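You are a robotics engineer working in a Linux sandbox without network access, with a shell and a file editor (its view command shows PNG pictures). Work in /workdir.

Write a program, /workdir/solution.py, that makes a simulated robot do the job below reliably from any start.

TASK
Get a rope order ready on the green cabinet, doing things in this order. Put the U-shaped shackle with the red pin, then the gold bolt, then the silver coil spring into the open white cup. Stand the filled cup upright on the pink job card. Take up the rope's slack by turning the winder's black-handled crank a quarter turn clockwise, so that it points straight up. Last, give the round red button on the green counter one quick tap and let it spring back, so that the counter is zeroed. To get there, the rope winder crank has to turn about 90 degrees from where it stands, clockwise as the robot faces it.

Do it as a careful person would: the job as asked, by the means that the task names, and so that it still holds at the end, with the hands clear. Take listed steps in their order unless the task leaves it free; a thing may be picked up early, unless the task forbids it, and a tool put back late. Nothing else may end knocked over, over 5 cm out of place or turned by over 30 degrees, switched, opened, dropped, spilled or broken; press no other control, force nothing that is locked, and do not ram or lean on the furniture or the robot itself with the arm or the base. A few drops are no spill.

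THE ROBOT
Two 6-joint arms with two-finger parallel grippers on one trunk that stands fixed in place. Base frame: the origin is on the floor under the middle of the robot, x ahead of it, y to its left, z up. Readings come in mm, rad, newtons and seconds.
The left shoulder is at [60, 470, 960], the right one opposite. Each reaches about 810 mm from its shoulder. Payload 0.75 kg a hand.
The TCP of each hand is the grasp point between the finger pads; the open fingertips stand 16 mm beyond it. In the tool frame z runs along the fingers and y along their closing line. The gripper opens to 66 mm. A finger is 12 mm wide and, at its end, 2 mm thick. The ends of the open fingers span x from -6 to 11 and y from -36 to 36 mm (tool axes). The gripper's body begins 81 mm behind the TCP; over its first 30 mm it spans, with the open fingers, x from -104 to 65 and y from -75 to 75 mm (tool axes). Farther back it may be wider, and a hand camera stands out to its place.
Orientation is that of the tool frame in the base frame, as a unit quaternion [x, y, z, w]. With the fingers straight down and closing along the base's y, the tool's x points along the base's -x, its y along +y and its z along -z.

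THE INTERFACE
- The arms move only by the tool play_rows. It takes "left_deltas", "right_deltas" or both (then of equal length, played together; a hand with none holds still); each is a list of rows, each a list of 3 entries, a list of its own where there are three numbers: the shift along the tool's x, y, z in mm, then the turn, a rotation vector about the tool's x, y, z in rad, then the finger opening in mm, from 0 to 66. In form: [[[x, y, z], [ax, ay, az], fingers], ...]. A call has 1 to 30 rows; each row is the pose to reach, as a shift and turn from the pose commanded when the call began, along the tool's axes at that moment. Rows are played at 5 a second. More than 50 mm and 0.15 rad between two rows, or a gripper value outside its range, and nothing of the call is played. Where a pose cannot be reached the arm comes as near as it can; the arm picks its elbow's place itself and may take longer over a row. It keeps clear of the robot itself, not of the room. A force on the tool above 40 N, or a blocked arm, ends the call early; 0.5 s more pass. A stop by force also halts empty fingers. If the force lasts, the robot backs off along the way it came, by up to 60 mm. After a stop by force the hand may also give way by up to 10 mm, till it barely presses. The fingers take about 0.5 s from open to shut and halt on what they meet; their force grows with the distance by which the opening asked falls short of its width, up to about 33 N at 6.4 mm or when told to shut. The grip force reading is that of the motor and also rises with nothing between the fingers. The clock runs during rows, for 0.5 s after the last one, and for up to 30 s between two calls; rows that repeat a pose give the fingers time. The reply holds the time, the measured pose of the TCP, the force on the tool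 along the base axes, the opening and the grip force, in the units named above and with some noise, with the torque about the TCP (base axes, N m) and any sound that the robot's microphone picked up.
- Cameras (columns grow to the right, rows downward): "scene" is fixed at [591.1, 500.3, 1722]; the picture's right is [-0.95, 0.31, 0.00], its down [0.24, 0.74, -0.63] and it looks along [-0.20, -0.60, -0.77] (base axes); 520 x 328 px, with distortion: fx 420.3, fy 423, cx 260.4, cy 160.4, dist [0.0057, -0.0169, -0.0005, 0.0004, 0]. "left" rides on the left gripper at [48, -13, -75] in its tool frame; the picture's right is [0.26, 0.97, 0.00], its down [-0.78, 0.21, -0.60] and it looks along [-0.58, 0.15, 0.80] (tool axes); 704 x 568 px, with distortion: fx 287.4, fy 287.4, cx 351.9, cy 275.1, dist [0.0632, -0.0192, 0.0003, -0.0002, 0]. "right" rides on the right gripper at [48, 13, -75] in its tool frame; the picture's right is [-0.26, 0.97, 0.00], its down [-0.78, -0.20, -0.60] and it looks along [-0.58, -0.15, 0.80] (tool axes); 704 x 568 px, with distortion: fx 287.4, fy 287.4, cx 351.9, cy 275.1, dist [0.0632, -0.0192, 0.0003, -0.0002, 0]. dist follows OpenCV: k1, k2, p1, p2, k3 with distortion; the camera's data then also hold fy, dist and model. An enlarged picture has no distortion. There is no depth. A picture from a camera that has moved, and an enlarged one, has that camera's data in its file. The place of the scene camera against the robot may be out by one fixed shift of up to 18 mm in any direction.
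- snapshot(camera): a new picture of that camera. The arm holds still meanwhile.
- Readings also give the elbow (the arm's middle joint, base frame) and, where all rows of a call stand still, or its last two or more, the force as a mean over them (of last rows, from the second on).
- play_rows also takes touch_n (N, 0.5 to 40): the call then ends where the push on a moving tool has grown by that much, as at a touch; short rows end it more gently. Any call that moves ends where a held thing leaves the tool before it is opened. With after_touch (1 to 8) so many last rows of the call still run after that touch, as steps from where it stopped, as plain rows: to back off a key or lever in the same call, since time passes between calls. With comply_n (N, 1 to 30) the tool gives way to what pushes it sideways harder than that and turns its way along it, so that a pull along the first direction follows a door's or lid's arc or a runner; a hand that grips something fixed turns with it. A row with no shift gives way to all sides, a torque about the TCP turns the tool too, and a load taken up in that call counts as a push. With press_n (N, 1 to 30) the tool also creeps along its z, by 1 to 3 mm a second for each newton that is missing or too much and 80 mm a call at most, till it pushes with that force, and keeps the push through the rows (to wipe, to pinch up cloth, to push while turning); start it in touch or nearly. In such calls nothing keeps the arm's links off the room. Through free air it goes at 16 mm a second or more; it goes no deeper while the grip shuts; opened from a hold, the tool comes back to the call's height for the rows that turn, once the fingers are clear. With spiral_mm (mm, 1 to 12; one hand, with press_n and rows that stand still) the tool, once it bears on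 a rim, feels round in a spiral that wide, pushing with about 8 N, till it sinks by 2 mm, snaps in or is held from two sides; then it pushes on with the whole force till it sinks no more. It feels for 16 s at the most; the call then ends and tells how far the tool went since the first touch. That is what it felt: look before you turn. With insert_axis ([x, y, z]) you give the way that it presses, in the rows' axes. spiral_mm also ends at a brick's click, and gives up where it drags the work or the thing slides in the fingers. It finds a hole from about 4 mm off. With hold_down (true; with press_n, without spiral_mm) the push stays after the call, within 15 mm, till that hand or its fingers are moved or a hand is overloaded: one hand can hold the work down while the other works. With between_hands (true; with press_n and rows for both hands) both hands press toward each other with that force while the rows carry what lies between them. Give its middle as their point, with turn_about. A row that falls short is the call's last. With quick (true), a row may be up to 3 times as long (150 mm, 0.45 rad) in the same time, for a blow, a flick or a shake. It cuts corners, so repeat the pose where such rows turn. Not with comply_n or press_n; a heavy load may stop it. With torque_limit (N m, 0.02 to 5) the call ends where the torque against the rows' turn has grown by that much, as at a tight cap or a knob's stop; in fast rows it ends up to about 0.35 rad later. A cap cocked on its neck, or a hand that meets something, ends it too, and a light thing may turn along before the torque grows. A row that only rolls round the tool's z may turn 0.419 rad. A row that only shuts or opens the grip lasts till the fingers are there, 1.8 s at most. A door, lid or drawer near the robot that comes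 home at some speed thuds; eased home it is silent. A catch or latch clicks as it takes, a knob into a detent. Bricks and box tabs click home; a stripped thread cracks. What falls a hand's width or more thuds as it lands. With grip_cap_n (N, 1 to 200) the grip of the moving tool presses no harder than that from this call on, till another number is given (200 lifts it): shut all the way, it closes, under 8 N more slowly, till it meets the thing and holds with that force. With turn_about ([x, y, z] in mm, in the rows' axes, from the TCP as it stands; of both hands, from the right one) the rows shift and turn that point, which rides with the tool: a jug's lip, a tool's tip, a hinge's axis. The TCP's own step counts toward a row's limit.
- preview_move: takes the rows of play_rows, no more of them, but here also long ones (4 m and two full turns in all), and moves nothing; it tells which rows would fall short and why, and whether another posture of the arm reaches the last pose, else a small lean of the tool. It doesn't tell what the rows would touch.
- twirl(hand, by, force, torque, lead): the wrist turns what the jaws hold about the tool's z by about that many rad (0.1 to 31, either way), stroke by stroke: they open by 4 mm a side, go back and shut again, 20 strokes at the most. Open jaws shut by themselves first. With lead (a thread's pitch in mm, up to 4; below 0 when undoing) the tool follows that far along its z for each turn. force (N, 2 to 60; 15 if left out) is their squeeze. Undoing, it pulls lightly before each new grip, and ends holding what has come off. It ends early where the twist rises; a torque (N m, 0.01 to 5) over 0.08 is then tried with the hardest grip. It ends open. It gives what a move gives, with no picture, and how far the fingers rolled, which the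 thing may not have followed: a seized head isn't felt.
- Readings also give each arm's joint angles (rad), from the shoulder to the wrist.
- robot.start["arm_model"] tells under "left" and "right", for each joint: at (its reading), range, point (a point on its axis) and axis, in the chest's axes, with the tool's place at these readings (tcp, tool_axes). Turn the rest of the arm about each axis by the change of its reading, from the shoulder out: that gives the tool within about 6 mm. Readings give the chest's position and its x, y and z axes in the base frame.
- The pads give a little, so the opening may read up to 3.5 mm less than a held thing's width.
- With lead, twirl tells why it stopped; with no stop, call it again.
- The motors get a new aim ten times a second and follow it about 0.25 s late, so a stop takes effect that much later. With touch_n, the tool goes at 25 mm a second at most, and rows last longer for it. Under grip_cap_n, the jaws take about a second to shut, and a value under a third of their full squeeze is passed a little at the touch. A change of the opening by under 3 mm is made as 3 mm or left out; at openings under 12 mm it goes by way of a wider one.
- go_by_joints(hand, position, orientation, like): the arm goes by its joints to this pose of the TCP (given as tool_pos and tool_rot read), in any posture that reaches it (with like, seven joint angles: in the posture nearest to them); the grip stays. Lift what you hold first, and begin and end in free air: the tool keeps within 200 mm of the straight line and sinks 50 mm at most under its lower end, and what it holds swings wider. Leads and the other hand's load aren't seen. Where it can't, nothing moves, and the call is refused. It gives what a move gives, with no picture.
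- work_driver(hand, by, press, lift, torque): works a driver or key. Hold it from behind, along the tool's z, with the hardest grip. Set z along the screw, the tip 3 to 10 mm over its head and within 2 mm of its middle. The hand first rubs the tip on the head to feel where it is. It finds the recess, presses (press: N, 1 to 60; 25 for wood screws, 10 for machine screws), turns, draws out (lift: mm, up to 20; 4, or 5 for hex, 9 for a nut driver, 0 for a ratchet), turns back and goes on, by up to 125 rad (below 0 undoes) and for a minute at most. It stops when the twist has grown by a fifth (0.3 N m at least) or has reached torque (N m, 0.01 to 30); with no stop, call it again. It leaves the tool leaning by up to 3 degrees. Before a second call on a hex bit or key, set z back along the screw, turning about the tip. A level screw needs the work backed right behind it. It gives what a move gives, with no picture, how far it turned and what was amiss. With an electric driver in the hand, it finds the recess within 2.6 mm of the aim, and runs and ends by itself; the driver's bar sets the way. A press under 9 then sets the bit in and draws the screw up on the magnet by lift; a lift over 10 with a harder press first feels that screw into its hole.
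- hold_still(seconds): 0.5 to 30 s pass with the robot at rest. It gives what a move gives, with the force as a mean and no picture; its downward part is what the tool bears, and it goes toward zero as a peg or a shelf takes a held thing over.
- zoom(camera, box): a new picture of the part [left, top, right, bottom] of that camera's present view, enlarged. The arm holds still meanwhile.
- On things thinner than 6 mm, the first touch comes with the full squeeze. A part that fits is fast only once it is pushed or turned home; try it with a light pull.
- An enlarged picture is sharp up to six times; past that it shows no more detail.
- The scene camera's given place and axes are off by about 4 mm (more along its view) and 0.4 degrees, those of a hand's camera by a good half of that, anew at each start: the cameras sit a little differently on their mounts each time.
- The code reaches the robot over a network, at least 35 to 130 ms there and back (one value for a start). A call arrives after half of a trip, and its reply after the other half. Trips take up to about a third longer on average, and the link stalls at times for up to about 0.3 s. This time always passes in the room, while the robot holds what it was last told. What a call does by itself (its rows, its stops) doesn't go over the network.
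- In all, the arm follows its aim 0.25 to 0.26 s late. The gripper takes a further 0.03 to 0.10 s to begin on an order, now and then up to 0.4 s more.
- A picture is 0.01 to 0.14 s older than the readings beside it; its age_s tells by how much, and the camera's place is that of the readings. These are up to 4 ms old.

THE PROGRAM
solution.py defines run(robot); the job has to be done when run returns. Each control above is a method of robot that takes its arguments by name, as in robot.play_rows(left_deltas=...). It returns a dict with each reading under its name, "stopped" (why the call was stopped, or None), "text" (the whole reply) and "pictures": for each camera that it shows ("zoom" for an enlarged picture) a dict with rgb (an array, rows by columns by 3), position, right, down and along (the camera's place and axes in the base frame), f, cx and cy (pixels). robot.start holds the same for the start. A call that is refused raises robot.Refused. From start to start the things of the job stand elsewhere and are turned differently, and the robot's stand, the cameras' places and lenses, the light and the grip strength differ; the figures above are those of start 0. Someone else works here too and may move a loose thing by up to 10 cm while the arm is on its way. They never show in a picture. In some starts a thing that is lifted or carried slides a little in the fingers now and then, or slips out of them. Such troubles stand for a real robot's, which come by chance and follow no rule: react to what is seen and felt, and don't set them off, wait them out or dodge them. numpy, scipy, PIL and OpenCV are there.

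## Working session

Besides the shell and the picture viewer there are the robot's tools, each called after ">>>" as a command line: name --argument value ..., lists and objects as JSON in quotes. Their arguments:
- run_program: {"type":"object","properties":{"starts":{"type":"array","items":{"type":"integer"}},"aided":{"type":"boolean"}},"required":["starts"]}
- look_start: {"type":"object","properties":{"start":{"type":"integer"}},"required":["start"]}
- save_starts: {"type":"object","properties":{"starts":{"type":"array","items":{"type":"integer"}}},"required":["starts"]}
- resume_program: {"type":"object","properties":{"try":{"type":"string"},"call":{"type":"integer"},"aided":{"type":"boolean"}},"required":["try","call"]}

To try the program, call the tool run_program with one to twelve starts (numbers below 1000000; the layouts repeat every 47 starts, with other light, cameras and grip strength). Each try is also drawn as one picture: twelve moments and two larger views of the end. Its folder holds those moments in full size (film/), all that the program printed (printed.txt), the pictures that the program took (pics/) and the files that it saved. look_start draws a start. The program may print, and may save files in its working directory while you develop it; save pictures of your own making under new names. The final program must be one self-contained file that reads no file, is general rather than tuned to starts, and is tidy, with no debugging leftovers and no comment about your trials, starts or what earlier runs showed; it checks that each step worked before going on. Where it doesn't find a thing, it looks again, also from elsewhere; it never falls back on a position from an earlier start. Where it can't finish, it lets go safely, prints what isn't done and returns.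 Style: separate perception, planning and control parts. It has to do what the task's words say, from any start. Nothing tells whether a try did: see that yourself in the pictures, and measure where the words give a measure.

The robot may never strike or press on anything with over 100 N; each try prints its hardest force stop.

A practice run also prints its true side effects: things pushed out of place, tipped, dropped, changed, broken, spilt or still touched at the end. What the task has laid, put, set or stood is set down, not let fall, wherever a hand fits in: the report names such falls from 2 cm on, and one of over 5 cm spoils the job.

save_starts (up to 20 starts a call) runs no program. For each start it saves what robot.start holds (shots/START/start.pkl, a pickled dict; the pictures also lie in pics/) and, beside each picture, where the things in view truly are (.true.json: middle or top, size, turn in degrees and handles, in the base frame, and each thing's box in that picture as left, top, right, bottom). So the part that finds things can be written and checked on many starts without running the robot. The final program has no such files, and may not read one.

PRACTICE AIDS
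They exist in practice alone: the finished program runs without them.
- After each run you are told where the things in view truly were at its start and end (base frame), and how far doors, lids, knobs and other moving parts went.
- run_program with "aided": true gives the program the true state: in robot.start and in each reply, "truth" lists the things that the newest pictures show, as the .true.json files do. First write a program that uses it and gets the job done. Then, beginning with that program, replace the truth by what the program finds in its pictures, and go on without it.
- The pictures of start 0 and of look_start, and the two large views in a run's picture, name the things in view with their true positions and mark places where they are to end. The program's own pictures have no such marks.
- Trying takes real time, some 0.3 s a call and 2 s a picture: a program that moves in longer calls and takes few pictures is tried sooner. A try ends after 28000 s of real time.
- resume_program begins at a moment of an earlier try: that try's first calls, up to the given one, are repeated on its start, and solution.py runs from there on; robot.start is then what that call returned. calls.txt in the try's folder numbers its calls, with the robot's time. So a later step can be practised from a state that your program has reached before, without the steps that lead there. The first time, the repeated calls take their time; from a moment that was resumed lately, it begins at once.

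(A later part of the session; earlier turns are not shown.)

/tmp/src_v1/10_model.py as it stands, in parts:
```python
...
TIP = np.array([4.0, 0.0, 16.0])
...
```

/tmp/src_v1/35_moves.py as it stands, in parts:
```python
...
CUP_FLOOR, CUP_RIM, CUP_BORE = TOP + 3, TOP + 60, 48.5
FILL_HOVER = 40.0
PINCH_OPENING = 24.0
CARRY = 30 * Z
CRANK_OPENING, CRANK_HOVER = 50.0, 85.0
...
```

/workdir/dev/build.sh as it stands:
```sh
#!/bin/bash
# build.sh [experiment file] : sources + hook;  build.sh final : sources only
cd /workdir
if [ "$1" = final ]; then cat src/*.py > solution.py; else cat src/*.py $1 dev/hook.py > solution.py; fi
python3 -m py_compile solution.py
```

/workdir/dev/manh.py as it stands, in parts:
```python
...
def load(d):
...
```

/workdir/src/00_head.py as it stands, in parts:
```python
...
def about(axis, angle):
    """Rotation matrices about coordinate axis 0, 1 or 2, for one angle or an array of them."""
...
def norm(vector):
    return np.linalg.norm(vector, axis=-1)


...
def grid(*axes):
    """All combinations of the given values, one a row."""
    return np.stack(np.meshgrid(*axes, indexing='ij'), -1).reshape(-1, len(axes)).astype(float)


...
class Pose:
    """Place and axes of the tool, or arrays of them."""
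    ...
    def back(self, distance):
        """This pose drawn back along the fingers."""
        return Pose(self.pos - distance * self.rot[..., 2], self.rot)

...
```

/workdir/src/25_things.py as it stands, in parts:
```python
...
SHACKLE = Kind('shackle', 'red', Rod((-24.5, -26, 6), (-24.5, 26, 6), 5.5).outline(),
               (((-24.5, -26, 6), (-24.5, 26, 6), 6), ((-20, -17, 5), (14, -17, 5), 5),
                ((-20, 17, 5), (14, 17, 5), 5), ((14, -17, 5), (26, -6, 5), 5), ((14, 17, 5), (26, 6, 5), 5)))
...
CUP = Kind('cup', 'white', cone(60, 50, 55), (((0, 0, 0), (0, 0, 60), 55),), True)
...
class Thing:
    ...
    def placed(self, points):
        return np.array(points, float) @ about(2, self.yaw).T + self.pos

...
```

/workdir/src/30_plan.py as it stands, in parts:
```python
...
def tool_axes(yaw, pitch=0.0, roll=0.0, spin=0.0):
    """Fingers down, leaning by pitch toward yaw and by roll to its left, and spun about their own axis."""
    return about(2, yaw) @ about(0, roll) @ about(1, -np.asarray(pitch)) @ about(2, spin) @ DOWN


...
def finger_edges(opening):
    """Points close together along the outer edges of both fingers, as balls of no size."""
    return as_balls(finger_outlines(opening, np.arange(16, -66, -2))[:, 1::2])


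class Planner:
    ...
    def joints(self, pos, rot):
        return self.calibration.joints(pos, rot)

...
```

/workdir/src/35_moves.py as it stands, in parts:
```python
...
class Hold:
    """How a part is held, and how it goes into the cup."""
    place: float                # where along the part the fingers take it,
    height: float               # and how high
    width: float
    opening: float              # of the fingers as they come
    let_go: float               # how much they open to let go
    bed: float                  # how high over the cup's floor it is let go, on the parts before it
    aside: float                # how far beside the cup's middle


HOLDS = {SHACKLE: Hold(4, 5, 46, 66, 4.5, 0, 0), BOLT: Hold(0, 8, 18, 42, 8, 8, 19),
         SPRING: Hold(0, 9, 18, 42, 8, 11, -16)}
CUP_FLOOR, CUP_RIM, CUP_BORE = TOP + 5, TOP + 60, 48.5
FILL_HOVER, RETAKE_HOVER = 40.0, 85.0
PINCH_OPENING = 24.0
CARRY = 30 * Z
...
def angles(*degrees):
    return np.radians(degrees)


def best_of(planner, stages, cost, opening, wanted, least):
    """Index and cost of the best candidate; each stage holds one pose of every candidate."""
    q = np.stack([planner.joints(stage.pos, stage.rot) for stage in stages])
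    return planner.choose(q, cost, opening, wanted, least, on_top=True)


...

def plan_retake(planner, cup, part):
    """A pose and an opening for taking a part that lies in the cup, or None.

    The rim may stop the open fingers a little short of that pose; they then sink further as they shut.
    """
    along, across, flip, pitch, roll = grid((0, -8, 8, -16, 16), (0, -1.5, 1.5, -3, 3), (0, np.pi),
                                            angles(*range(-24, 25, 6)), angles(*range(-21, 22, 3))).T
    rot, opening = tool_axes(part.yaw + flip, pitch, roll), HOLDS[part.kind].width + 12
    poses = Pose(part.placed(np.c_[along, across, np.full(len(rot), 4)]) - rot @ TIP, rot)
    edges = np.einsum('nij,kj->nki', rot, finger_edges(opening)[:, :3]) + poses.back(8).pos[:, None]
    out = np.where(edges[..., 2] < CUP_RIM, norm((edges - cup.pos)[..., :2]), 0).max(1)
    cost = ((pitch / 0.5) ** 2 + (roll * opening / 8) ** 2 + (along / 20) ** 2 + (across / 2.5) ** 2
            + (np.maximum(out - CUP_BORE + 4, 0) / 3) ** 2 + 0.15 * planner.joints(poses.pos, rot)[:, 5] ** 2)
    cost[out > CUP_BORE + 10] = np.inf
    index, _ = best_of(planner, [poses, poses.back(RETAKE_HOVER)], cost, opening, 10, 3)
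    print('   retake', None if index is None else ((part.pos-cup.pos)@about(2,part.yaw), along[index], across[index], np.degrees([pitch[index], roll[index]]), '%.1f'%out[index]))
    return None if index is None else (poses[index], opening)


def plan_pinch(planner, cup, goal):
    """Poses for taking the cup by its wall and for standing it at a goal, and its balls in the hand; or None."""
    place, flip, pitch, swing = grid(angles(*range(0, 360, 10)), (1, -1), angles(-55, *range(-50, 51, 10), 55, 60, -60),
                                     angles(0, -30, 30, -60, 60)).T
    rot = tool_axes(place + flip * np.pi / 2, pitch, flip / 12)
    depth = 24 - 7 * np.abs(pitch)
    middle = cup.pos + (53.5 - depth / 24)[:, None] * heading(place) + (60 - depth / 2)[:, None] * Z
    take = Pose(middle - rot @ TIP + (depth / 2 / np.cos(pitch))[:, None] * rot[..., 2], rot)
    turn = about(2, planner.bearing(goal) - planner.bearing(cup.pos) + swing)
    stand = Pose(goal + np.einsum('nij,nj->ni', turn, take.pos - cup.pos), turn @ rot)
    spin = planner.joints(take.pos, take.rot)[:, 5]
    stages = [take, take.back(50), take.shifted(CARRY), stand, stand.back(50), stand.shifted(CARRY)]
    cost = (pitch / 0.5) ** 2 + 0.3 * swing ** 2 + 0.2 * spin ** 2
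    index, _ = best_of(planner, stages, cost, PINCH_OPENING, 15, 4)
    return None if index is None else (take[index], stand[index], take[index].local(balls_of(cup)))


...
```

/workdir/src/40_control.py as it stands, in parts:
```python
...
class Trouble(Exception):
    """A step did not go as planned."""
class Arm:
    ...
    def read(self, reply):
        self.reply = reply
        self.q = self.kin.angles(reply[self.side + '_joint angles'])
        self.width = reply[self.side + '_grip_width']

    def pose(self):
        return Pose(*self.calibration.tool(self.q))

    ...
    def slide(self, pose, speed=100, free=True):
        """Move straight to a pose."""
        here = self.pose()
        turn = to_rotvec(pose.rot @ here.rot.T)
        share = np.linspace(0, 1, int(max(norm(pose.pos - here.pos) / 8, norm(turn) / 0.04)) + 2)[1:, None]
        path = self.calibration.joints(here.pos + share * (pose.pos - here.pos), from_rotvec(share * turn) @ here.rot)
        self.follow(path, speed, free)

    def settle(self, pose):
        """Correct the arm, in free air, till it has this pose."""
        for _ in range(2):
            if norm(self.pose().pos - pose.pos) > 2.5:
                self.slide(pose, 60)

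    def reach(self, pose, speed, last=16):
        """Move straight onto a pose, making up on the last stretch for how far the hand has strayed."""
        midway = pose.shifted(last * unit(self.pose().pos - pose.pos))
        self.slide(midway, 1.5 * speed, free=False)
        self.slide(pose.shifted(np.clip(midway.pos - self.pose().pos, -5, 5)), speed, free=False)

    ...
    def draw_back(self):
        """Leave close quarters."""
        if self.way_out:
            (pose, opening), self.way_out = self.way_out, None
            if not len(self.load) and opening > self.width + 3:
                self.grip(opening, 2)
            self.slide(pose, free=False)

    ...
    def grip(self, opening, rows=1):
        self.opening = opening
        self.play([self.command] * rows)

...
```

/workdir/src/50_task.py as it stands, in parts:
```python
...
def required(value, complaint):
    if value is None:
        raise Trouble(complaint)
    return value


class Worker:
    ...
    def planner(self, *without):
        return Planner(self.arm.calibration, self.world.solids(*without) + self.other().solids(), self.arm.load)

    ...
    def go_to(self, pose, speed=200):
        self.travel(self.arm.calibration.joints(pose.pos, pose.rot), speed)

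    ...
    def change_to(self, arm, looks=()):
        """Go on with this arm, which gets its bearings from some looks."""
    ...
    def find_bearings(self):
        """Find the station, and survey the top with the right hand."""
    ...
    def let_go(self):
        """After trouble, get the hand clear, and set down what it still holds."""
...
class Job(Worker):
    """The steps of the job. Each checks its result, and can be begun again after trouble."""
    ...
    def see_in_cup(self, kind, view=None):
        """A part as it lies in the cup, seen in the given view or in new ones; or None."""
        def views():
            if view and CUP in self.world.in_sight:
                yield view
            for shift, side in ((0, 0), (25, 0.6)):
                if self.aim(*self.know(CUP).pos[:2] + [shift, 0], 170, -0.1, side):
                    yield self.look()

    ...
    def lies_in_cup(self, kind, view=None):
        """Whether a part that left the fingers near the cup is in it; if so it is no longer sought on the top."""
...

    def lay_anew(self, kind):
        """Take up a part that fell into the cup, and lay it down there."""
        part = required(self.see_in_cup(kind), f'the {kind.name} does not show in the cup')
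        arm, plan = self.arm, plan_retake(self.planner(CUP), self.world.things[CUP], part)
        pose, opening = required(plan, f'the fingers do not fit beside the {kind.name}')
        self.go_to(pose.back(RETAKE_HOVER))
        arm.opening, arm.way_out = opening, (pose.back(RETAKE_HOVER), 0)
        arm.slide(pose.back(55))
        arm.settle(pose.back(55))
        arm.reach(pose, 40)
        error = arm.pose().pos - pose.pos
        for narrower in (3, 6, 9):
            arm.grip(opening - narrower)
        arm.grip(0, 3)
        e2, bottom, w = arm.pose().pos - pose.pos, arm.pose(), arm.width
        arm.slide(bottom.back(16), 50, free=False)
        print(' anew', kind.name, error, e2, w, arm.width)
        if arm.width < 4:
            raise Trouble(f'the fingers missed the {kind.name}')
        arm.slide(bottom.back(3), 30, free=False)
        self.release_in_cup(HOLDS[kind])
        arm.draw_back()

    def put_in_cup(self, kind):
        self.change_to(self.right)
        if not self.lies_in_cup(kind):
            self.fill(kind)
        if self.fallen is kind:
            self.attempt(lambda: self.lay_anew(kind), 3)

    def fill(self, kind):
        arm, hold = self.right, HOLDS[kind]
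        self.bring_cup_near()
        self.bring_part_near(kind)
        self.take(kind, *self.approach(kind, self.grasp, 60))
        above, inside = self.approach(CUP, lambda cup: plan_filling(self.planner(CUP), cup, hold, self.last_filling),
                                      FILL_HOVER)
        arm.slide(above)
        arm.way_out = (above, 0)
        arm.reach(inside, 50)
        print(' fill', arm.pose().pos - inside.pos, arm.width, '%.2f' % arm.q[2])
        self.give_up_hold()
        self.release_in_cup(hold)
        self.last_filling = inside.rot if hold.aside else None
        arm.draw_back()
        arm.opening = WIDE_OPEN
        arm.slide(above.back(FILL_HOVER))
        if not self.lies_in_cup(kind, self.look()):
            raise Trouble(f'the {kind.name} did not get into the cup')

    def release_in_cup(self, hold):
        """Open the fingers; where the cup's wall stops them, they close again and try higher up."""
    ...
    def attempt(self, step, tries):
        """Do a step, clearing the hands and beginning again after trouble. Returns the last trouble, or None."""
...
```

>>> run_program --starts '[10,11,12]'

```text
start 10: the program ran to its end; ended at 194 s after 165 calls; force stops 0; side effects: none; picture: runs/024_start10/film.png
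truly, at the start (base frame, mm): shackle middle [422.0, -376.0, 885.0], turned -132.0 degrees; stain cup middle [582.0, -161.0, 910.0], turned -161.0 degrees; hex bolt middle [405.0, -197.0, 891.0], turned -86.0 degrees; coil spring middle [468.0, -83.0, 889.0], turned -16.0 degrees; index card middle [545.0, -311.0, 881.0], turned 81.0 degrees; rope winder crank middle [584.0, 12.0, 1050.0], turned to 90.0 degrees (shut 0.0, open 360.0); counter reset button middle [511.0, 195.0, 935.0], slid to -0.0 (shut 0.0, open 6.0); rope reel middle [630.0, 200.0, 1180.0], turned to 55.8 degrees (shut 0.0, open 360.0); stock drivers drawer middle [462.0, -50.0, 778.0], slid to 0.0 (shut 0.0, open 288.0); stock spares drawer middle [462.0, -293.0, 778.0], slid to 0.0 (shut 0.0, open 288.0); screwdriver middle [497.0, -101.0, 746.0], turned 21.0 degrees; stock pliers drawer middle [462.0, 193.0, 778.0], slid to 0.0 (shut 0.0, open 288.0); screwdriver middle [461.0, 44.0, 746.0], turned 0.0 degrees; carburetor middle [417.0, -348.0, 763.0], turned -84.0 degrees
truly, at the end (base frame, mm): shackle middle [567.0, -149.0, 889.0], turned -150.0 degrees; stain cup middle [560.0, -152.0, 910.0], turned -148.0 degrees; hex bolt middle [565.0, -129.0, 907.0], turned 168.0 degrees; coil spring middle [564.0, -165.0, 904.0], turned -6.0 degrees; index card middle [545.0, -311.0, 881.0], turned 81.0 degrees; rope winder crank middle [584.0, 12.0, 1050.0], turned to 90.0 degrees (shut 0.0, open 360.0); counter reset button middle [511.0, 195.0, 935.0], slid to -0.0 (shut 0.0, open 6.0); hex nut middle [456.0, -612.0, 886.0], turned -81.0 degrees; carburetor middle [417.0, -348.0, 763.0], turned -84.0 degrees; rope reel middle [630.0, 200.0, 1180.0], turned to 55.8 degrees (shut 0.0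, open 360.0); stock spares drawer middle [462.0, -293.0, 778.0], slid to 0.0 (shut 0.0, open 288.0); hex nut middle [420.0, -650.0, 886.0], turned -108.0 degrees; stock pliers drawer middle [462.0, 193.0, 778.0], slid to 0.0 (shut 0.0, open 288.0); organizer m4 drawer middle [646.0, -557.0, 1229.0], slid to -0.0 (shut 0.0, open 116.0); hex nut middle [460.0, -678.0, 886.0], turned -70.0 degrees; nut bin middle [600.0, -600.0, 917.0], turned -90.0 degrees
truly, parts that move: rope winder crank turns from 0 (shut) to 360 (open) degrees: 90 at the start, 90 to 90 on the way, 90 at the end; counter reset button slides from 0 (shut) to 6 (open) mm: -0 at the start, -0 to -0 on the way, -0 at the end; rope reel turns from 0 (shut) to 360 (open) degrees: 55.8 at the start, 55.8 to 55.8 on the way, 55.8 at the end; stock drivers drawer slides from 0 (shut) to 288 (open) mm: 0 at the start, 0 to 0 on the way, 0 at the end; stock spares drawer slides from 0 (shut) to 288 (open) mm: 0 at the start, 0 to 0 on the way, 0 at the end; stock pliers drawer slides from 0 (shut) to 288 (open) mm: 0 at the start, 0 to 0 on the way, 0 at the end; organizer m4 drawer slides from 0 (shut) to 116 (open) mm: -0 at the start, -0 to -0 on the way, -0 at the end; organizer 5/16 drawer slides from 0 (shut) to 116 (open) mm: 0 at the start, 0 to 0 on the way, 0 at the end
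 take cup [ 2.  -0.   2.2] 2.8
 take shackle [-0.3 -0.1  0.1] 46.5
 fill [ 0.5 -0.6  0.3] 46.5 0.99
   in cup shackle 533.5
   in cup shackle 560.5
   retake (array([-5.5,  1. ,  5. ]), np.float64(-8.0), np.float64(-1.5), array([12.,  0.]), '52.6')
 anew shackle [ 3.2  2.6 10.6] [4.9 5.3 6.2] 0.0 0.0
Trouble: the fingers missed the shackle
   in cup shackle 557.5
   retake (array([-6.4, -0.6,  5. ]), np.float64(-8.0), np.float64(0.0), array([12.,  0.]), '53.1')
 anew shackle [-0.4 -0.7 10.7] [ 2.5 -0.8  6.5] 0.0 0.0
Trouble: the fingers missed the shackle
   in cup shackle 560.25
   retake (array([-6.4,  0.6,  5. ]), np.float64(-8.0), np.float64(0.0), array([12.,  0.]), '53.0')
 anew shackle [ 1.5  0.  11.4] [ 2.8 -0.6  8. ] 0.0 0.0
Trouble: the fingers missed the shackle
 take bolt [0.4 1.1 2.2] 18.4
 fill [ 0.  -1.2  0.2] 18.4 1.05
   in cup bolt 769.5
   in cup bolt 798.0
   retake (array([ -4.9, -17.5,  11. ]), np.float64(-8.0), np.float64(0.0), array([18., 12.]), '43.0')
   [call 123 stopped: stopped in row 1 (right hand): the held thing left the tool; the commanded pose is now the measured one]
 anew bolt [0.4 0.8 7.4] [2.  0.4 5.7] 18.4 18.4
 take spring [ 0.4 -0.1  3.3] 18.2
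 fill [ 0.8 -0.3  1. ] 18.2 0.99
   in cup spring 0.75 1053.0
   in cup spring 0.66 926.0
   retake (array([-6. , 10.4, 11. ]), np.float64(-8.0), np.float64(0.0), array([24., -6.]), '44.4')
 anew spring [1.8 1.2 8.2] [2.4 1.9 5.2] 18.2 18.2
Trouble: stop
Trouble: stop
Trouble: stop
Trouble: stop
Trouble: stop
Trouble: stop
Not done: stand the cup on the card; turn the crank up; tap the button

start 11: the program ran to its end; ended at 208 s after 173 calls; force stops 0; side effects: none; picture: runs/024_start11/film.png
truly, at the start (base frame, mm): shackle middle [388.0, -268.0, 885.0], turned -32.0 degrees; stain cup middle [584.0, -51.0, 910.0], turned -142.0 degrees; hex bolt middle [434.0, -145.0, 891.0], turned -123.0 degrees; coil spring middle [440.0, -77.0, 889.0], turned -137.0 degrees; index card middle [526.0, -277.0, 881.0], turned 163.0 degrees; rope winder crank middle [584.0, 112.0, 1050.0], turned to 90.0 degrees (shut 0.0, open 360.0); counter reset button middle [511.0, 295.0, 935.0], slid to -0.0 (shut 0.0, open 6.0); rope reel middle [630.0, 300.0, 1180.0], turned to 55.8 degrees (shut 0.0, open 360.0); stock drivers drawer middle [462.0, 50.0, 778.0], slid to 0.0 (shut 0.0, open 288.0); stock spares drawer middle [462.0, -193.0, 778.0], slid to 0.0 (shut 0.0, open 288.0); screwdriver middle [461.0, 144.0, 746.0], turned 0.0 degrees; carburetor middle [417.0, -248.0, 763.0], turned -84.0 degrees
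truly, at the end (base frame, mm): shackle middle [580.0, -203.0, 889.0], turned 25.0 degrees; stain cup middle [566.0, -195.0, 910.0], turned -144.0 degrees; hex bolt middle [558.0, -174.0, 895.0], turned -158.0 degrees; coil spring middle [579.0, -206.0, 905.0], turned 141.0 degrees; index card middle [526.0, -277.0, 881.0], turned 163.0 degrees; rope winder crank middle [584.0, 112.0, 1050.0], turned to 90.0 degrees (shut 0.0, open 360.0); counter reset button middle [511.0, 295.0, 935.0], slid to -0.0 (shut 0.0, open 6.0); rope reel middle [630.0, 300.0, 1180.0], turned to 55.8 degrees (shut 0.0, open 360.0); carburetor middle [417.0, -248.0, 763.0], turned -84.0 degrees; stock spares drawer middle [462.0, -193.0, 778.0], slid to 0.0 (shut 0.0, open 288.0); hex nut middle [456.0, -512.0, 886.0], turned -81.0 degrees; hex nut middle [420.0, -550.0, 886.0], turned -108.0 degrees; new oil filter middle [650.0, -232.0, 917.0], turned -90.0 degrees; stock pliers drawer middle [462.0, 293.0, 778.0], slid to 0.0 (shut 0.0, open 288.0); hex nut middle [460.0, -578.0, 886.0], turned -70.0 degrees; nut bin middle [600.0, -500.0, 917.0], turned -90.0 degrees
truly, parts that move: rope winder crank turns from 0 (shut) to 360 (open) degrees: 90 at the start, 90 to 90 on the way, 90 at the end; counter reset button slides from 0 (shut) to 6 (open) mm: -0 at the start, -0 to -0 on the way, -0 at the end; rope reel turns from 0 (shut) to 360 (open) degrees: 55.8 at the start, 55.8 to 55.8 on the way, 55.8 at the end; stock drivers drawer slides from 0 (shut) to 288 (open) mm: 0 at the start, 0 to 0 on the way, 0 at the end; stock spares drawer slides from 0 (shut) to 288 (open) mm: 0 at the start, 0 to 0 on the way, 0 at the end; stock pliers drawer slides from 0 (shut) to 288 (open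) mm: 0 at the start, 0 to 0 on the way, 0 at the end; stock bits drawer slides from 0 (shut) to 288 (open) mm: 0 at the start, 0 to 0 on the way, 0 at the end; stock brushes drawer slides from 0 (shut) to 288 (open) mm: 0 at the start, 0 to 0 on the way, 0 at the end
 take cup [ 0.2 -0.6 -1.4] 3.2
 take shackle [1.4 1.1 1.6] 46.2
 fill [0.2 0.6 2.1] 46.2 1.11
   in cup shackle 549.0
   in cup shackle 588.25
   retake (array([ 6.4, -2.5,  5. ]), np.float64(8.0), np.float64(-1.5), array([12., -3.]), '53.1')
 anew shackle [-0.   0.9 10.9] [1.3 1.8 5.8] 0.0 0.0
Trouble: the fingers missed the shackle
   in cup shackle 527.25
   retake (array([ 4.3, -7.2,  5. ]), np.float64(8.0), np.float64(0.0), array([12., -6.]), '52.2')
 anew shackle [-0.4  0.9 10.5] [1.2 2.9 5. ] 0.0 0.0
Trouble: the fingers missed the shackle
   in cup shackle 610.5
   retake (array([  6.7, -11.6,   5. ]), np.float64(8.0), np.float64(0.0), array([12., -9.]), '54.1')
 anew shackle [-1.   3.2 11.1] [1.1 4.2 5.1] 0.0 0.0
Trouble: the fingers missed the shackle
 take bolt [-1.6  0.7  1.2] 18.2
 fill [-0.1 -0.3  0.8] 18.2 1.08
   in cup bolt 726.25
   in cup bolt 727.25
   retake (array([ -8.6, -23.6,  11. ]), np.float64(0.0), np.float64(0.0), array([12., 15.]), '44.9')
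 anew bolt [ 1.3 -0.   4.2] [3.3 0.2 2.8] 18.4 18.4
 take spring [ 1.5 -1.5  1.3] 18.1
 fill [-0.6  0.7  0.4] 18.1 1.15
   in cup spring 0.58 1080.5
   in cup spring 0.45 987.75
   retake (array([-9.8,  0.7, 11. ]), np.float64(0.0), np.float64(0.0), array([12.,  9.]), '46.2')
 anew spring [ 1.7 -0.7  3.5] [2.5 0.4 3. ] 18.8 18.8
Trouble: stop
Trouble: stop
Trouble: stop
Trouble: stop
Trouble: stop
Trouble: stop
Not done: stand the cup on the card; turn the crank up; tap the button

start 12: the program ran to its end; ended at 173 s after 147 calls; force stops 0; side effects: none; picture: runs/024_start12/film.png
truly, at the start (base frame, mm): shackle middle [447.0, -417.0, 885.0], turned 132.0 degrees; stain cup middle [516.0, -191.0, 910.0], turned 25.0 degrees; hex bolt middle [486.0, -334.0, 891.0], turned 34.0 degrees; coil spring middle [426.0, -45.0, 889.0], turned 49.0 degrees; index card middle [571.0, -382.0, 881.0], turned -87.0 degrees; rope winder crank middle [584.0, -38.0, 1050.0], turned to 90.0 degrees (shut 0.0, open 360.0); rope reel middle [630.0, 150.0, 1180.0], turned to 55.8 degrees (shut 0.0, open 360.0); shop towel middle [530.0, 724.0, 1001.0], its own corners [[378.0, 802.0, 1001.0], [379.0, 797.0, 1003.0], [679.0, 798.0, 1003.0], [679.0, 798.0, 1001.0]], 56% lying open; stock drivers drawer middle [462.0, -100.0, 778.0], slid to 0.0 (shut 0.0, open 288.0); stock spares drawer middle [462.0, -343.0, 778.0], slid to 0.0 (shut 0.0, open 288.0)
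truly, at the end (base frame, mm): shackle middle [526.0, -183.0, 889.0], turned -148.0 degrees; stain cup middle [523.0, -189.0, 910.0], turned 34.0 degrees; hex bolt middle [514.0, -167.0, 906.0], turned 25.0 degrees; coil spring middle [537.0, -214.0, 897.0], turned 27.0 degrees; index card middle [571.0, -382.0, 881.0], turned -87.0 degrees; rope winder crank middle [584.0, -38.0, 1050.0], turned to 90.0 degrees (shut 0.0, open 360.0); hex nut middle [456.0, -662.0, 886.0], turned -81.0 degrees; hex nut middle [420.0, -700.0, 886.0], turned -108.0 degrees; stock spares drawer middle [462.0, -343.0, 778.0], slid to 0.0 (shut 0.0, open 288.0); hex nut middle [460.0, -728.0, 886.0], turned -70.0 degrees; rope reel middle [630.0, 150.0, 1180.0], turned to 55.8 degrees (shut 0.0, open 360.0); nut bin middle [600.0, -650.0, 917.0], turned -90.0 degrees; shop towel middle [530.0, 724.0, 1001.0], its own corners [[378.0, 802.0, 1001.0], [379.0, 797.0, 1003.0], [679.0, 798.0, 1003.0], [679.0, 798.0, 1001.0]], 56% lying open; stock bits drawer middle [462.0, -657.0, 778.0], slid to 0.0 (shut 0.0, open 288.0); new oil filter middle [689.0, -350.0, 917.0], turned -90.0 degrees
truly, parts that move: rope winder crank turns from 0 (shut) to 360 (open) degrees: 90 at the start, 90 to 90 on the way, 90 at the end; rope reel turns from 0 (shut) to 360 (open) degrees: 55.8 at the start, 55.8 to 55.8 on the way, 55.8 at the end; stock drivers drawer slides from 0 (shut) to 288 (open) mm: 0 at the start, 0 to 0 on the way, 0 at the end; stock spares drawer slides from 0 (shut) to 288 (open) mm: 0 at the start, 0 to 0 on the way, 0 at the end; counter reset button slides from 0 (shut) to 6 (open) mm: -0 at the start, -0 to -0 on the way, -0 at the end; stock bits drawer slides from 0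 (shut) to 288 (open) mm: 0 at the start, 0 to 0 on the way, 0 at the end; stock sprockets drawer slides from 0 (shut) to 288 (open) mm: 0 at the start, 0 to 0 on the way, 0 at the end; stock filters drawer slides from 0 (shut) to 288 (open) mm: 0 at the start, 0 to 0 on the way, 0 at the end
 take shackle [0.1 1.3 0.6] 46.0
 fill [-0.9  1.1  2.5] 46.0 1.09
   in cup shackle 535.25
   in cup shackle 544.25
   retake (array([-6.1, -0.5,  5. ]), np.float64(0.0), np.float64(0.0), array([6., 0.]), '52.4')
 anew shackle [ 1.8 -0.  10.4] [1.7 0.6 5.2] 0.0 0.0
Trouble: the fingers missed the shackle
   in cup shackle 548.75
   retake (array([-6.4, -1. ,  5. ]), np.float64(0.0), np.float64(1.5), array([6., 0.]), '52.5')
 anew shackle [ 1.7  0.  11. ] [0.7 0.7 5.3] 0.0 0.0
Trouble: the fingers missed the shackle
   in cup shackle 573.5
   retake (array([-6. , -1.8,  5. ]), np.float64(0.0), np.float64(-1.5), array([6., 3.]), '52.1')
 anew shackle [ 0.8  0.3 11.9] [ 2.9 -4.1  6.3] 0.0 0.0
Trouble: the fingers missed the shackle
 take bolt [-0.4 -0.3  0.7] 18.3
 fill [0.2 0.8 3.6] 18.3 1.24
   in cup bolt 754.25
   in cup bolt 661.5
   retake (array([  1.1, -18.8,  11. ]), np.float64(0.0), np.float64(0.0), array([ 6., 12.]), '44.0')
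 anew bolt [ 0.4 -0.2  6. ] [ 2.1 -2.2  4.6] 18.3 18.3
 take spring [ 1.1 -1.8  2. ] 18.3
 fill [ 2.  -0.6  5.3] 17.9 1.32
   in cup spring 0.81 845.5
   in cup spring 0.75 675.25
   retake (array([-1. , 29.1, 11. ]), np.float64(-8.0), np.float64(-1.5), array([ 12., -18.]), '46.5')
 anew spring [-0.5  2.9  7.7] [ 2.1 -1.2  5.5] 17.9 17.9
Trouble: stop
Trouble: stop
Trouble: stop
Trouble: stop
Trouble: stop
Trouble: stop
Not done: stand the cup on the card; turn the crank up; tap the button
```

```bash
cd /workdir; python3 - <<'E'
p='src/35_moves.py'; s=open(p).read()
old=s[s.index("def plan_retake("):s.index("def plan_pinch(")]
new='''def plan_retake(planner, cup, part):
    """A pose and an opening for taking a part that lies in the cup, or None.

    The rim may stop the open fingers a little short of that pose; they then sink further as they shut.
    """
    hold = HOLDS[part.kind]
    along, across, flip, pitch, roll = grid(hold.narrow, (0, -1.5, 1.5), (0, np.pi),
                                            angles(*range(-24, 25, 4)), angles(*range(-21, 22, 3))).T
    rot, opening = tool_axes(part.yaw + flip, pitch, roll), hold.width + 1.5 * hold.let_go
    poses = Pose(part.placed(np.c_[along, across, np.full(len(rot), 2)]) - rot @ TIP, rot)
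    edges = np.einsum('nij,kj->nki', rot, finger_edges(opening)[:, :3]) + poses.back(6).pos[:, None]
    out = np.where(edges[..., 2] < CUP_RIM, norm((edges - cup.pos)[..., :2]), 0).max(1)
    cost = ((pitch / 0.5) ** 2 + (roll * opening / 8) ** 2 + (along / 20) ** 2 + (across / 2) ** 2
            + (np.maximum(out - CUP_BORE + 4, 0) / 3) ** 2 + 0.15 * planner.joints(poses.pos, rot)[:, 5] ** 2)
    cost[out > CUP_BORE + 10] = np.inf
    index, _ = best_of(planner, [poses, poses.back(RETAKE_HOVER)], cost, opening, 10, 3)
    print('   retake', None if index is None else ((part.pos-cup.pos)@about(2,part.yaw), int(along[index]), float(across[index]), np.degrees([pitch[index], roll[index]]), '%.1f'%out[index]))
    return None if index is None else (poses[index], opening)


'''
s=s.replace(old,new)
s=s.replace('''    aside: float                # how far beside the cup's middle
''','''    aside: float                # how far beside the cup's middle
    narrow: tuple               # places along it that are narrow enough to take it by in the cup
''')
s=s.replace("4.5, 0, 0)","4.5, 0, 0, (14, 19))").replace("8, 8, 19)","8, 8, 19, (-12, 0, 12))").replace("8, 11, -16)","8, 11, -16, (-12, 0, 12))")
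open(p,'w').write(s)
p='src/50_task.py'; s=open(p).read()
s=s.replace('''        for narrower in (3, 6, 9):
            arm.grip(opening - narrower)
''','''        for narrower in (3.2, 6.4):
            arm.grip(opening - narrower, 2)
            print('    sink', arm.width, arm.pose().pos - pose.pos)
''')
open(p,'w').write(s)
E
cat > dev/x_anew.py <<'E'

def run(robot):
    job=Job(robot); job.find_bearings(); job.put_in_cup(SHACKLE)
    for _ in range(4): job.attempt(lambda: job.lay_anew(SHACKLE), 1)
    job.let_go()
E
dev/build.sh dev/x_anew.py && echo ok
```

```text
ok
```

>>> run_program --starts '[10,12]'

```text
start 10: the program ran to its end; ended at 127 s after 104 calls; force stops 0; side effects: none; picture: runs/025_start10/film.png
truly, at the start (base frame, mm): shackle middle [422.0, -376.0, 885.0], turned -132.0 degrees; stain cup middle [582.0, -161.0, 910.0], turned -161.0 degrees; hex bolt middle [405.0, -197.0, 891.0], turned -86.0 degrees; coil spring middle [468.0, -83.0, 889.0], turned -16.0 degrees; index card middle [545.0, -311.0, 881.0], turned 81.0 degrees; rope winder crank middle [584.0, 12.0, 1050.0], turned to 90.0 degrees (shut 0.0, open 360.0); counter reset button middle [511.0, 195.0, 935.0], slid to -0.0 (shut 0.0, open 6.0); rope reel middle [630.0, 200.0, 1180.0], turned to 55.8 degrees (shut 0.0, open 360.0); stock drivers drawer middle [462.0, -50.0, 778.0], slid to 0.0 (shut 0.0, open 288.0); stock spares drawer middle [462.0, -293.0, 778.0], slid to 0.0 (shut 0.0, open 288.0); screwdriver middle [497.0, -101.0, 746.0], turned 21.0 degrees; stock pliers drawer middle [462.0, 193.0, 778.0], slid to 0.0 (shut 0.0, open 288.0); screwdriver middle [461.0, 44.0, 746.0], turned 0.0 degrees; carburetor middle [417.0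, -348.0, 763.0], turned -84.0 degrees
truly, at the end (base frame, mm): shackle middle [557.0, -209.0, 889.0], turned -138.0 degrees; stain cup middle [550.0, -203.0, 910.0], turned -150.0 degrees; hex bolt middle [405.0, -197.0, 891.0], turned -86.0 degrees; coil spring middle [468.0, -83.0, 889.0], turned -16.0 degrees; index card middle [546.0, -316.0, 881.0], turned 81.0 degrees; rope winder crank middle [584.0, 12.0, 1050.0], turned to 90.0 degrees (shut 0.0, open 360.0); counter reset button middle [511.0, 195.0, 935.0], slid to -0.0 (shut 0.0, open 6.0); new oil filter middle [680.0, -300.0, 917.0], turned -90.0 degrees; stock spares drawer middle [462.0, -293.0, 778.0], slid to 0.0 (shut 0.0, open 288.0); stock drivers drawer middle [462.0, -50.0, 778.0], slid to 0.0 (shut 0.0, open 288.0); screwdriver middle [497.0, -101.0, 746.0], turned 21.0 degrees; carburetor middle [417.0, -348.0, 763.0], turned -84.0 degrees; screwdriver middle [461.0, 44.0, 746.0], turned 0.0 degrees; rope reel middle [630.0, 200.0, 1180.0], turned to 55.8 degrees (shut 0.0, open 360.0); stock brushes drawer middle [462.0, -293.0, 641.0], slid to 0.0 (shut 0.0, open 288.0); stock sprockets drawer middle [462.0, -50.0, 641.0], slid to 0.0 (shut 0.0, open 288.0)
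truly, parts that move: rope winder crank turns from 0 (shut) to 360 (open) degrees: 90 at the start, 90 to 90 on the way, 90 at the end; counter reset button slides from 0 (shut) to 6 (open) mm: -0 at the start, -0 to -0 on the way, -0 at the end; rope reel turns from 0 (shut) to 360 (open) degrees: 55.8 at the start, 55.8 to 55.8 on the way, 55.8 at the end; stock drivers drawer slides from 0 (shut) to 288 (open) mm: 0 at the start, 0 to 0 on the way, 0 at the end; stock spares drawer slides from 0 (shut) to 288 (open) mm: 0 at the start, 0 to 0 on the way, 0 at the end; stock pliers drawer slides from 0 (shut) to 288 (open) mm: 0 at the start, 0 to 0 on the way, 0 at the end; organizer m4 drawer slides from 0 (shut) to 116 (open) mm: -0 at the start, -0 to -0 on the way, -0 at the end; organizer 5/16 drawer slides from 0 (shut) to 116 (open) mm: 0 at the start, 0 to 0 on the way, 0 at the end
 take cup [-1.1 -0.7 -1.3] 3.9
 take shackle [ 0.   0.3 -0. ] 46.7
 fill [ 1.1 -3.1 -0.3] 46.7 1.01
   in cup shackle 541.5
   in cup shackle 559.5
   retake (array([-5.8,  2.1,  5. ]), 14, 1.5, array([ 4., -3.]), '54.7')
    sink 48.3 [1.7 0.4 4.7]
    sink 46.0 [1.9 0.4 4.2]
   [call 63 stopped: stopped in row 5 (right hand): the held thing left the tool; the commanded pose is now the measured one]
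Trouble: stopped in row 5 (right hand): the held thing left the tool; the commanded pose is now the measured one
   in cup shackle 555.25
   retake (array([-3.8,  4.9,  5. ]), 14, 0.0, array([ 4., -3.]), '55.8')
    sink 46.9 [2.1 1.7 6.9]
    sink 44.6 [1.9 1.6 5.2]
 anew shackle [ 3.3  2.4 13. ] [1.1 3.5 8.5] 0.0 0.0
Trouble: the fingers missed the shackle
   in cup shackle 553.5
   retake (array([-3.2,  5.6,  5. ]), 14, -1.5, array([ 0., -3.]), '53.8')
    sink 46.5 [1.8 1.1 4.5]
    sink 44.6 [1.5 1.6 4.5]
   [call 90 stopped: stopped in row 4 (right hand): the held thing left the tool; the commanded pose is now the measured one]
Trouble: stopped in row 4 (right hand): the held thing left the tool; the commanded pose is now the measured one
   in cup shackle 550.25
   retake (array([-0.8,  8. ,  5. ]), 14, 0.0, array([ 0., -6.]), '55.3')
    sink 44.4 [1.5 0.7 7.2]
    sink 44.4 [1.8 0.9 7.8]
 anew shackle [ 2.7  1.4 12. ] [0.1 3.2 7.7] 0.0 0.0
Trouble: the fingers missed the shackle

start 12: the program ran to its end; ended at 108 s after 89 calls; force stops 0; side effects: none; picture: runs/025_start12/film.png
truly, at the start (base frame, mm): shackle middle [447.0, -417.0, 885.0], turned 132.0 degrees; stain cup middle [516.0, -191.0, 910.0], turned 25.0 degrees; hex bolt middle [486.0, -334.0, 891.0], turned 34.0 degrees; coil spring middle [426.0, -45.0, 889.0], turned 49.0 degrees; index card middle [571.0, -382.0, 881.0], turned -87.0 degrees; rope winder crank middle [584.0, -38.0, 1050.0], turned to 90.0 degrees (shut 0.0, open 360.0); rope reel middle [630.0, 150.0, 1180.0], turned to 55.8 degrees (shut 0.0, open 360.0); shop towel middle [530.0, 724.0, 1001.0], its own corners [[378.0, 802.0, 1001.0], [379.0, 797.0, 1003.0], [679.0, 798.0, 1003.0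], [679.0, 798.0, 1001.0]], 56% lying open; stock drivers drawer middle [462.0, -100.0, 778.0], slid to 0.0 (shut 0.0, open 288.0); stock spares drawer middle [462.0, -343.0, 778.0], slid to 0.0 (shut 0.0, open 288.0)
truly, at the end (base frame, mm): shackle middle [526.0, -204.0, 889.0], turned -138.0 degrees; stain cup middle [520.0, -193.0, 910.0], turned 23.0 degrees; hex bolt middle [486.0, -334.0, 891.0], turned 34.0 degrees; coil spring middle [426.0, -45.0, 889.0], turned 49.0 degrees; index card middle [571.0, -382.0, 881.0], turned -87.0 degrees; rope winder crank middle [584.0, -38.0, 1050.0], turned to 90.0 degrees (shut 0.0, open 360.0); stock drivers drawer middle [462.0, -100.0, 778.0], slid to 0.0 (shut 0.0, open 288.0); new oil filter middle [689.0, -350.0, 917.0], turned -90.0 degrees; stock spares drawer middle [462.0, -343.0, 778.0], slid to 0.0 (shut 0.0, open 288.0); stock sprockets drawer middle [462.0, -100.0, 641.0], slid to 0.0 (shut 0.0, open 288.0); stock pliers drawer middle [462.0, 143.0, 778.0], slid to 0.0 (shut 0.0, open 288.0); rope reel middle [630.0, 150.0, 1180.0], turned to 55.8 degrees (shut 0.0, open 360.0); shop towel middle [530.0, 724.0, 1001.0], its own corners [[378.0, 802.0, 1001.0], [379.0, 797.0, 1003.0], [679.0, 798.0, 1003.0], [679.0, 798.0, 1001.0]], 56% lying open
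truly, parts that move: rope winder crank turns from 0 (shut) to 360 (open) degrees: 90 at the start, 90 to 90 on the way, 90 at the end; rope reel turns from 0 (shut) to 360 (open) degrees: 55.8 at the start, 55.8 to 55.8 on the way, 55.8 at the end; stock drivers drawer slides from 0 (shut) to 288 (open) mm: 0 at the start, 0 to 0 on the way, 0 at the end; stock spares drawer slides from 0 (shut) to 288 (open) mm: 0 at the start, 0 to 0 on the way, 0 at the end; counter reset button slides from 0 (shut) to 6 (open) mm: -0 at the start, -0 to -0 on the way, -0 at the end; stock bits drawer slides from 0 (shut) to 288 (open) mm: 0 at the start, 0 to 0 on the way, 0 at the end; stock sprockets drawer slides from 0 (shut) to 288 (open) mm: 0 at the start, 0 to 0 on the way, 0 at the end; stock filters drawer slides from 0 (shut) to 288 (open) mm: 0 at the start, 0 to 0 on the way, 0 at the end
 take shackle [ 0.3 -0.7  1. ] 46.8
 fill [ 0.1 -1.3 -0.4] 45.6 1.10
   in cup shackle 539.0
   in cup shackle 563.0
   retake (array([-6. , -0.3,  5. ]), 14, 0.0, array([0., 0.]), '52.3')
    sink 46.4 [0.5 0.6 2.6]
    sink 46.4 [0.6 0.6 3.7]
 anew shackle [1.  0.9 8. ] [0.3 0.9 2.6] 44.9 44.9
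 wedged 47.2 49.4
   in cup shackle 566.25
   retake (array([-5.5, -0.4,  5. ]), 14, 0.0, array([0., 0.]), '52.5')
    sink 46.8 [1.  1.  3.8]
    sink 45.2 [0.9 1.  2.7]
   [call 62 stopped: stopped in row 5 (right hand): the held thing left the tool; the commanded pose is now the measured one]
Trouble: stopped in row 5 (right hand): the held thing left the tool; the commanded pose is now the measured one
   in cup shackle 546.25
   retake (array([-5.8,  3.6,  5. ]), 14, 0.0, array([ 0., -3.]), '52.1')
    sink 47.2 [0.9 0.7 3.7]
    sink 45.6 [0.5 0.4 3.2]
   [call 75 stopped: stopped in row 5 (right hand): the held thing left the tool; the commanded pose is now the measured one]
Trouble: stopped in row 5 (right hand): the held thing left the tool; the commanded pose is now the measured one
   in cup shackle 535.25
   retake (array([-3.1,  6.8,  5. ]), 14, 0.0, array([-4., -6.]), '52.1')
    sink 46.8 [ 2.9 -0.4  4.8]
    sink 45.6 [ 2.5 -0.7  4.2]
 anew shackle [ 2.9 -0.4  8.5] [1.1 1.6 7.5] 0.0 0.0
Trouble: the fingers missed the shackle
```

```bash
cd /workdir; python3 - <<'E'
p='src/35_moves.py'; s=open(p).read()
old=s[s.index("def plan_retake("):s.index("def plan_pinch(")]
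new='''def plan_retake(planner, cup, part):
    """The pose for taking a slim part that lies in the cup, or None."""
    along, flip, pitch, roll = grid((0, -8, 8, -16, 16), (0, np.pi), angles(*range(-24, 25, 6)),
                                    angles(*range(-24, 25, 3))).T
    rot = tool_axes(part.yaw + flip, pitch, roll)
    poses = Pose(part.placed(along[:, None] * X + 4 * Z) - rot @ TIP, rot)
    edges = np.einsum('nij,kj->nki', rot, finger_edges(RETAKE_OPENING)[:, :3]) + poses.back(6).pos[:, None]
    out = np.where(edges[..., 2] < CUP_RIM, norm((edges - cup.pos)[..., :2]), 0).max(1)
    cost = ((pitch / 0.5) ** 2 + (roll / 0.27) ** 2 + (along / 20) ** 2 + (np.maximum(out - CUP_BORE + 4, 0) / 3) ** 2
            + 0.15 * planner.joints(poses.pos, rot)[:, 5] ** 2)
    cost[out > CUP_BORE + 6] = np.inf
    index, _ = best_of(planner, [poses, poses.back(RETAKE_HOVER)], cost, RETAKE_OPENING, 10, 3)
    return None if index is None else poses[index]


'''
s=s.replace(old,new)
s=s.replace('''    narrow: tuple               # places along it that are narrow enough to take it by in the cup
''','')
s=s.replace("4.5, 0, 0, (14, 19))","4.5, 0, 0)").replace("8, 8, 19, (-12, 0, 12))","8, 8, 19)").replace("8, 11, -16, (-12, 0, 12))","8, 11, -16)")
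s=s.replace("FILL_HOVER, RETAKE_HOVER = 40.0, 85.0\n","FILL_HOVER = 40.0\nRETAKE_OPENING, RETAKE_HOVER = 31.0, 85.0\n")
open(p,'w').write(s)
p='src/50_task.py'; s=open(p).read()
old=s[s.index("    def lay_anew("):s.index("    def fill(")]
new='''    def lay_anew(self, kind):
        """Take up a slim part that fell into the cup, and lay it down there."""
        arm, part = self.arm, required(self.see_in_cup(kind), f'the {kind.name} does not show in the cup')
        pose = required(plan_retake(self.planner(CUP), self.world.things[CUP], part),
                        f'the fingers do not fit beside the {kind.name}')
        self.go_to(pose.back(RETAKE_HOVER))
        arm.opening, arm.way_out = RETAKE_OPENING, (pose.back(RETAKE_HOVER), HOLDS[kind].width + 6)
        arm.slide(pose.back(55))
        arm.settle(pose.back(55))
        arm.reach(pose, 40)
        arm.grip(0, 3)
        bottom = arm.pose()
        arm.slide(bottom.back(16), 50, free=False)
        print(' anew', kind.name, bottom.pos - pose.pos, arm.width)
        if arm.width < HOLDS[kind].width / 2:
            raise Trouble(f'the fingers missed the {kind.name}')
        arm.slide(bottom.back(2), 30, free=False)
        self.release_in_cup(HOLDS[kind])
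        arm.draw_back()

    def put_in_cup(self, kind):
        self.change_to(self.right)
        if not self.lies_in_cup(kind):
            self.fill(kind)
        # The shackle is too wide for the fingers to get round it on the cup's floor.
        if self.fallen is kind and (kind is SHACKLE or self.attempt(lambda: self.lay_anew(kind), 3)):
            print(f'The {kind.name} is in the cup, but it fell in and was not laid down.')

'''
s=s.replace(old,new)
open(p,'w').write(s)
p='src/25_things.py'; s=open(p).read()
import re
s=re.sub(r" *print\('   in cup'.*\n","",s); s=re.sub(r" *print\('   crank'.*\n","",s)
open(p,'w').write(s)
E
cat > dev/jumps.py <<'E'
import sys,pickle,glob,numpy as np
for pat in sys.argv[1:]:
  for d in sorted(glob.glob('/workdir/runs/%s*'%pat)):
    try: V=pickle.load(open(d+'/views.pkl','rb'))
    except Exception: continue
    last={}; out=[]
    for v in V:
        for k in list(last):
            if k not in v['before'] or (v['before'][k][2]==25 and np.linalg.norm(v['before'][k][0]-last[k])>1e-6): del last[k]
        for k,(p,y,e,s) in v['after'].items():
            if e<13:
                if k in last and np.linalg.norm(p-last[k])>14: out.append('%s@%d:%d'%(k,v['call'],np.linalg.norm(p-last[k])))
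                last[k]=p
    print(d.split('/')[-1],out)
E
python3 dev/jumps.py 015 019 021 024; dev/build.sh && echo ok
```

```text
015_start1 []
015_start2 ['card@4:35']
015_start3 ['cup@55:16']
015_start4 []
019_start16 []
019_start30 []
019_start40 ['card@86:36', 'card@94:36']
019_start5 []
019_start6 []
019_start7 []
019_start8 ['card@6:22']
019_start9 []
021_start3 []
021_start5 ['card@6:35', 'cup@43:75']
021_start6 []
024_start10 []
024_start11 ['card@49:34', 'card@52:34', 'card@111:36', 'cup@111:18', 'card@114:36']
024_start12 ['shackle@13:60']
ok
```

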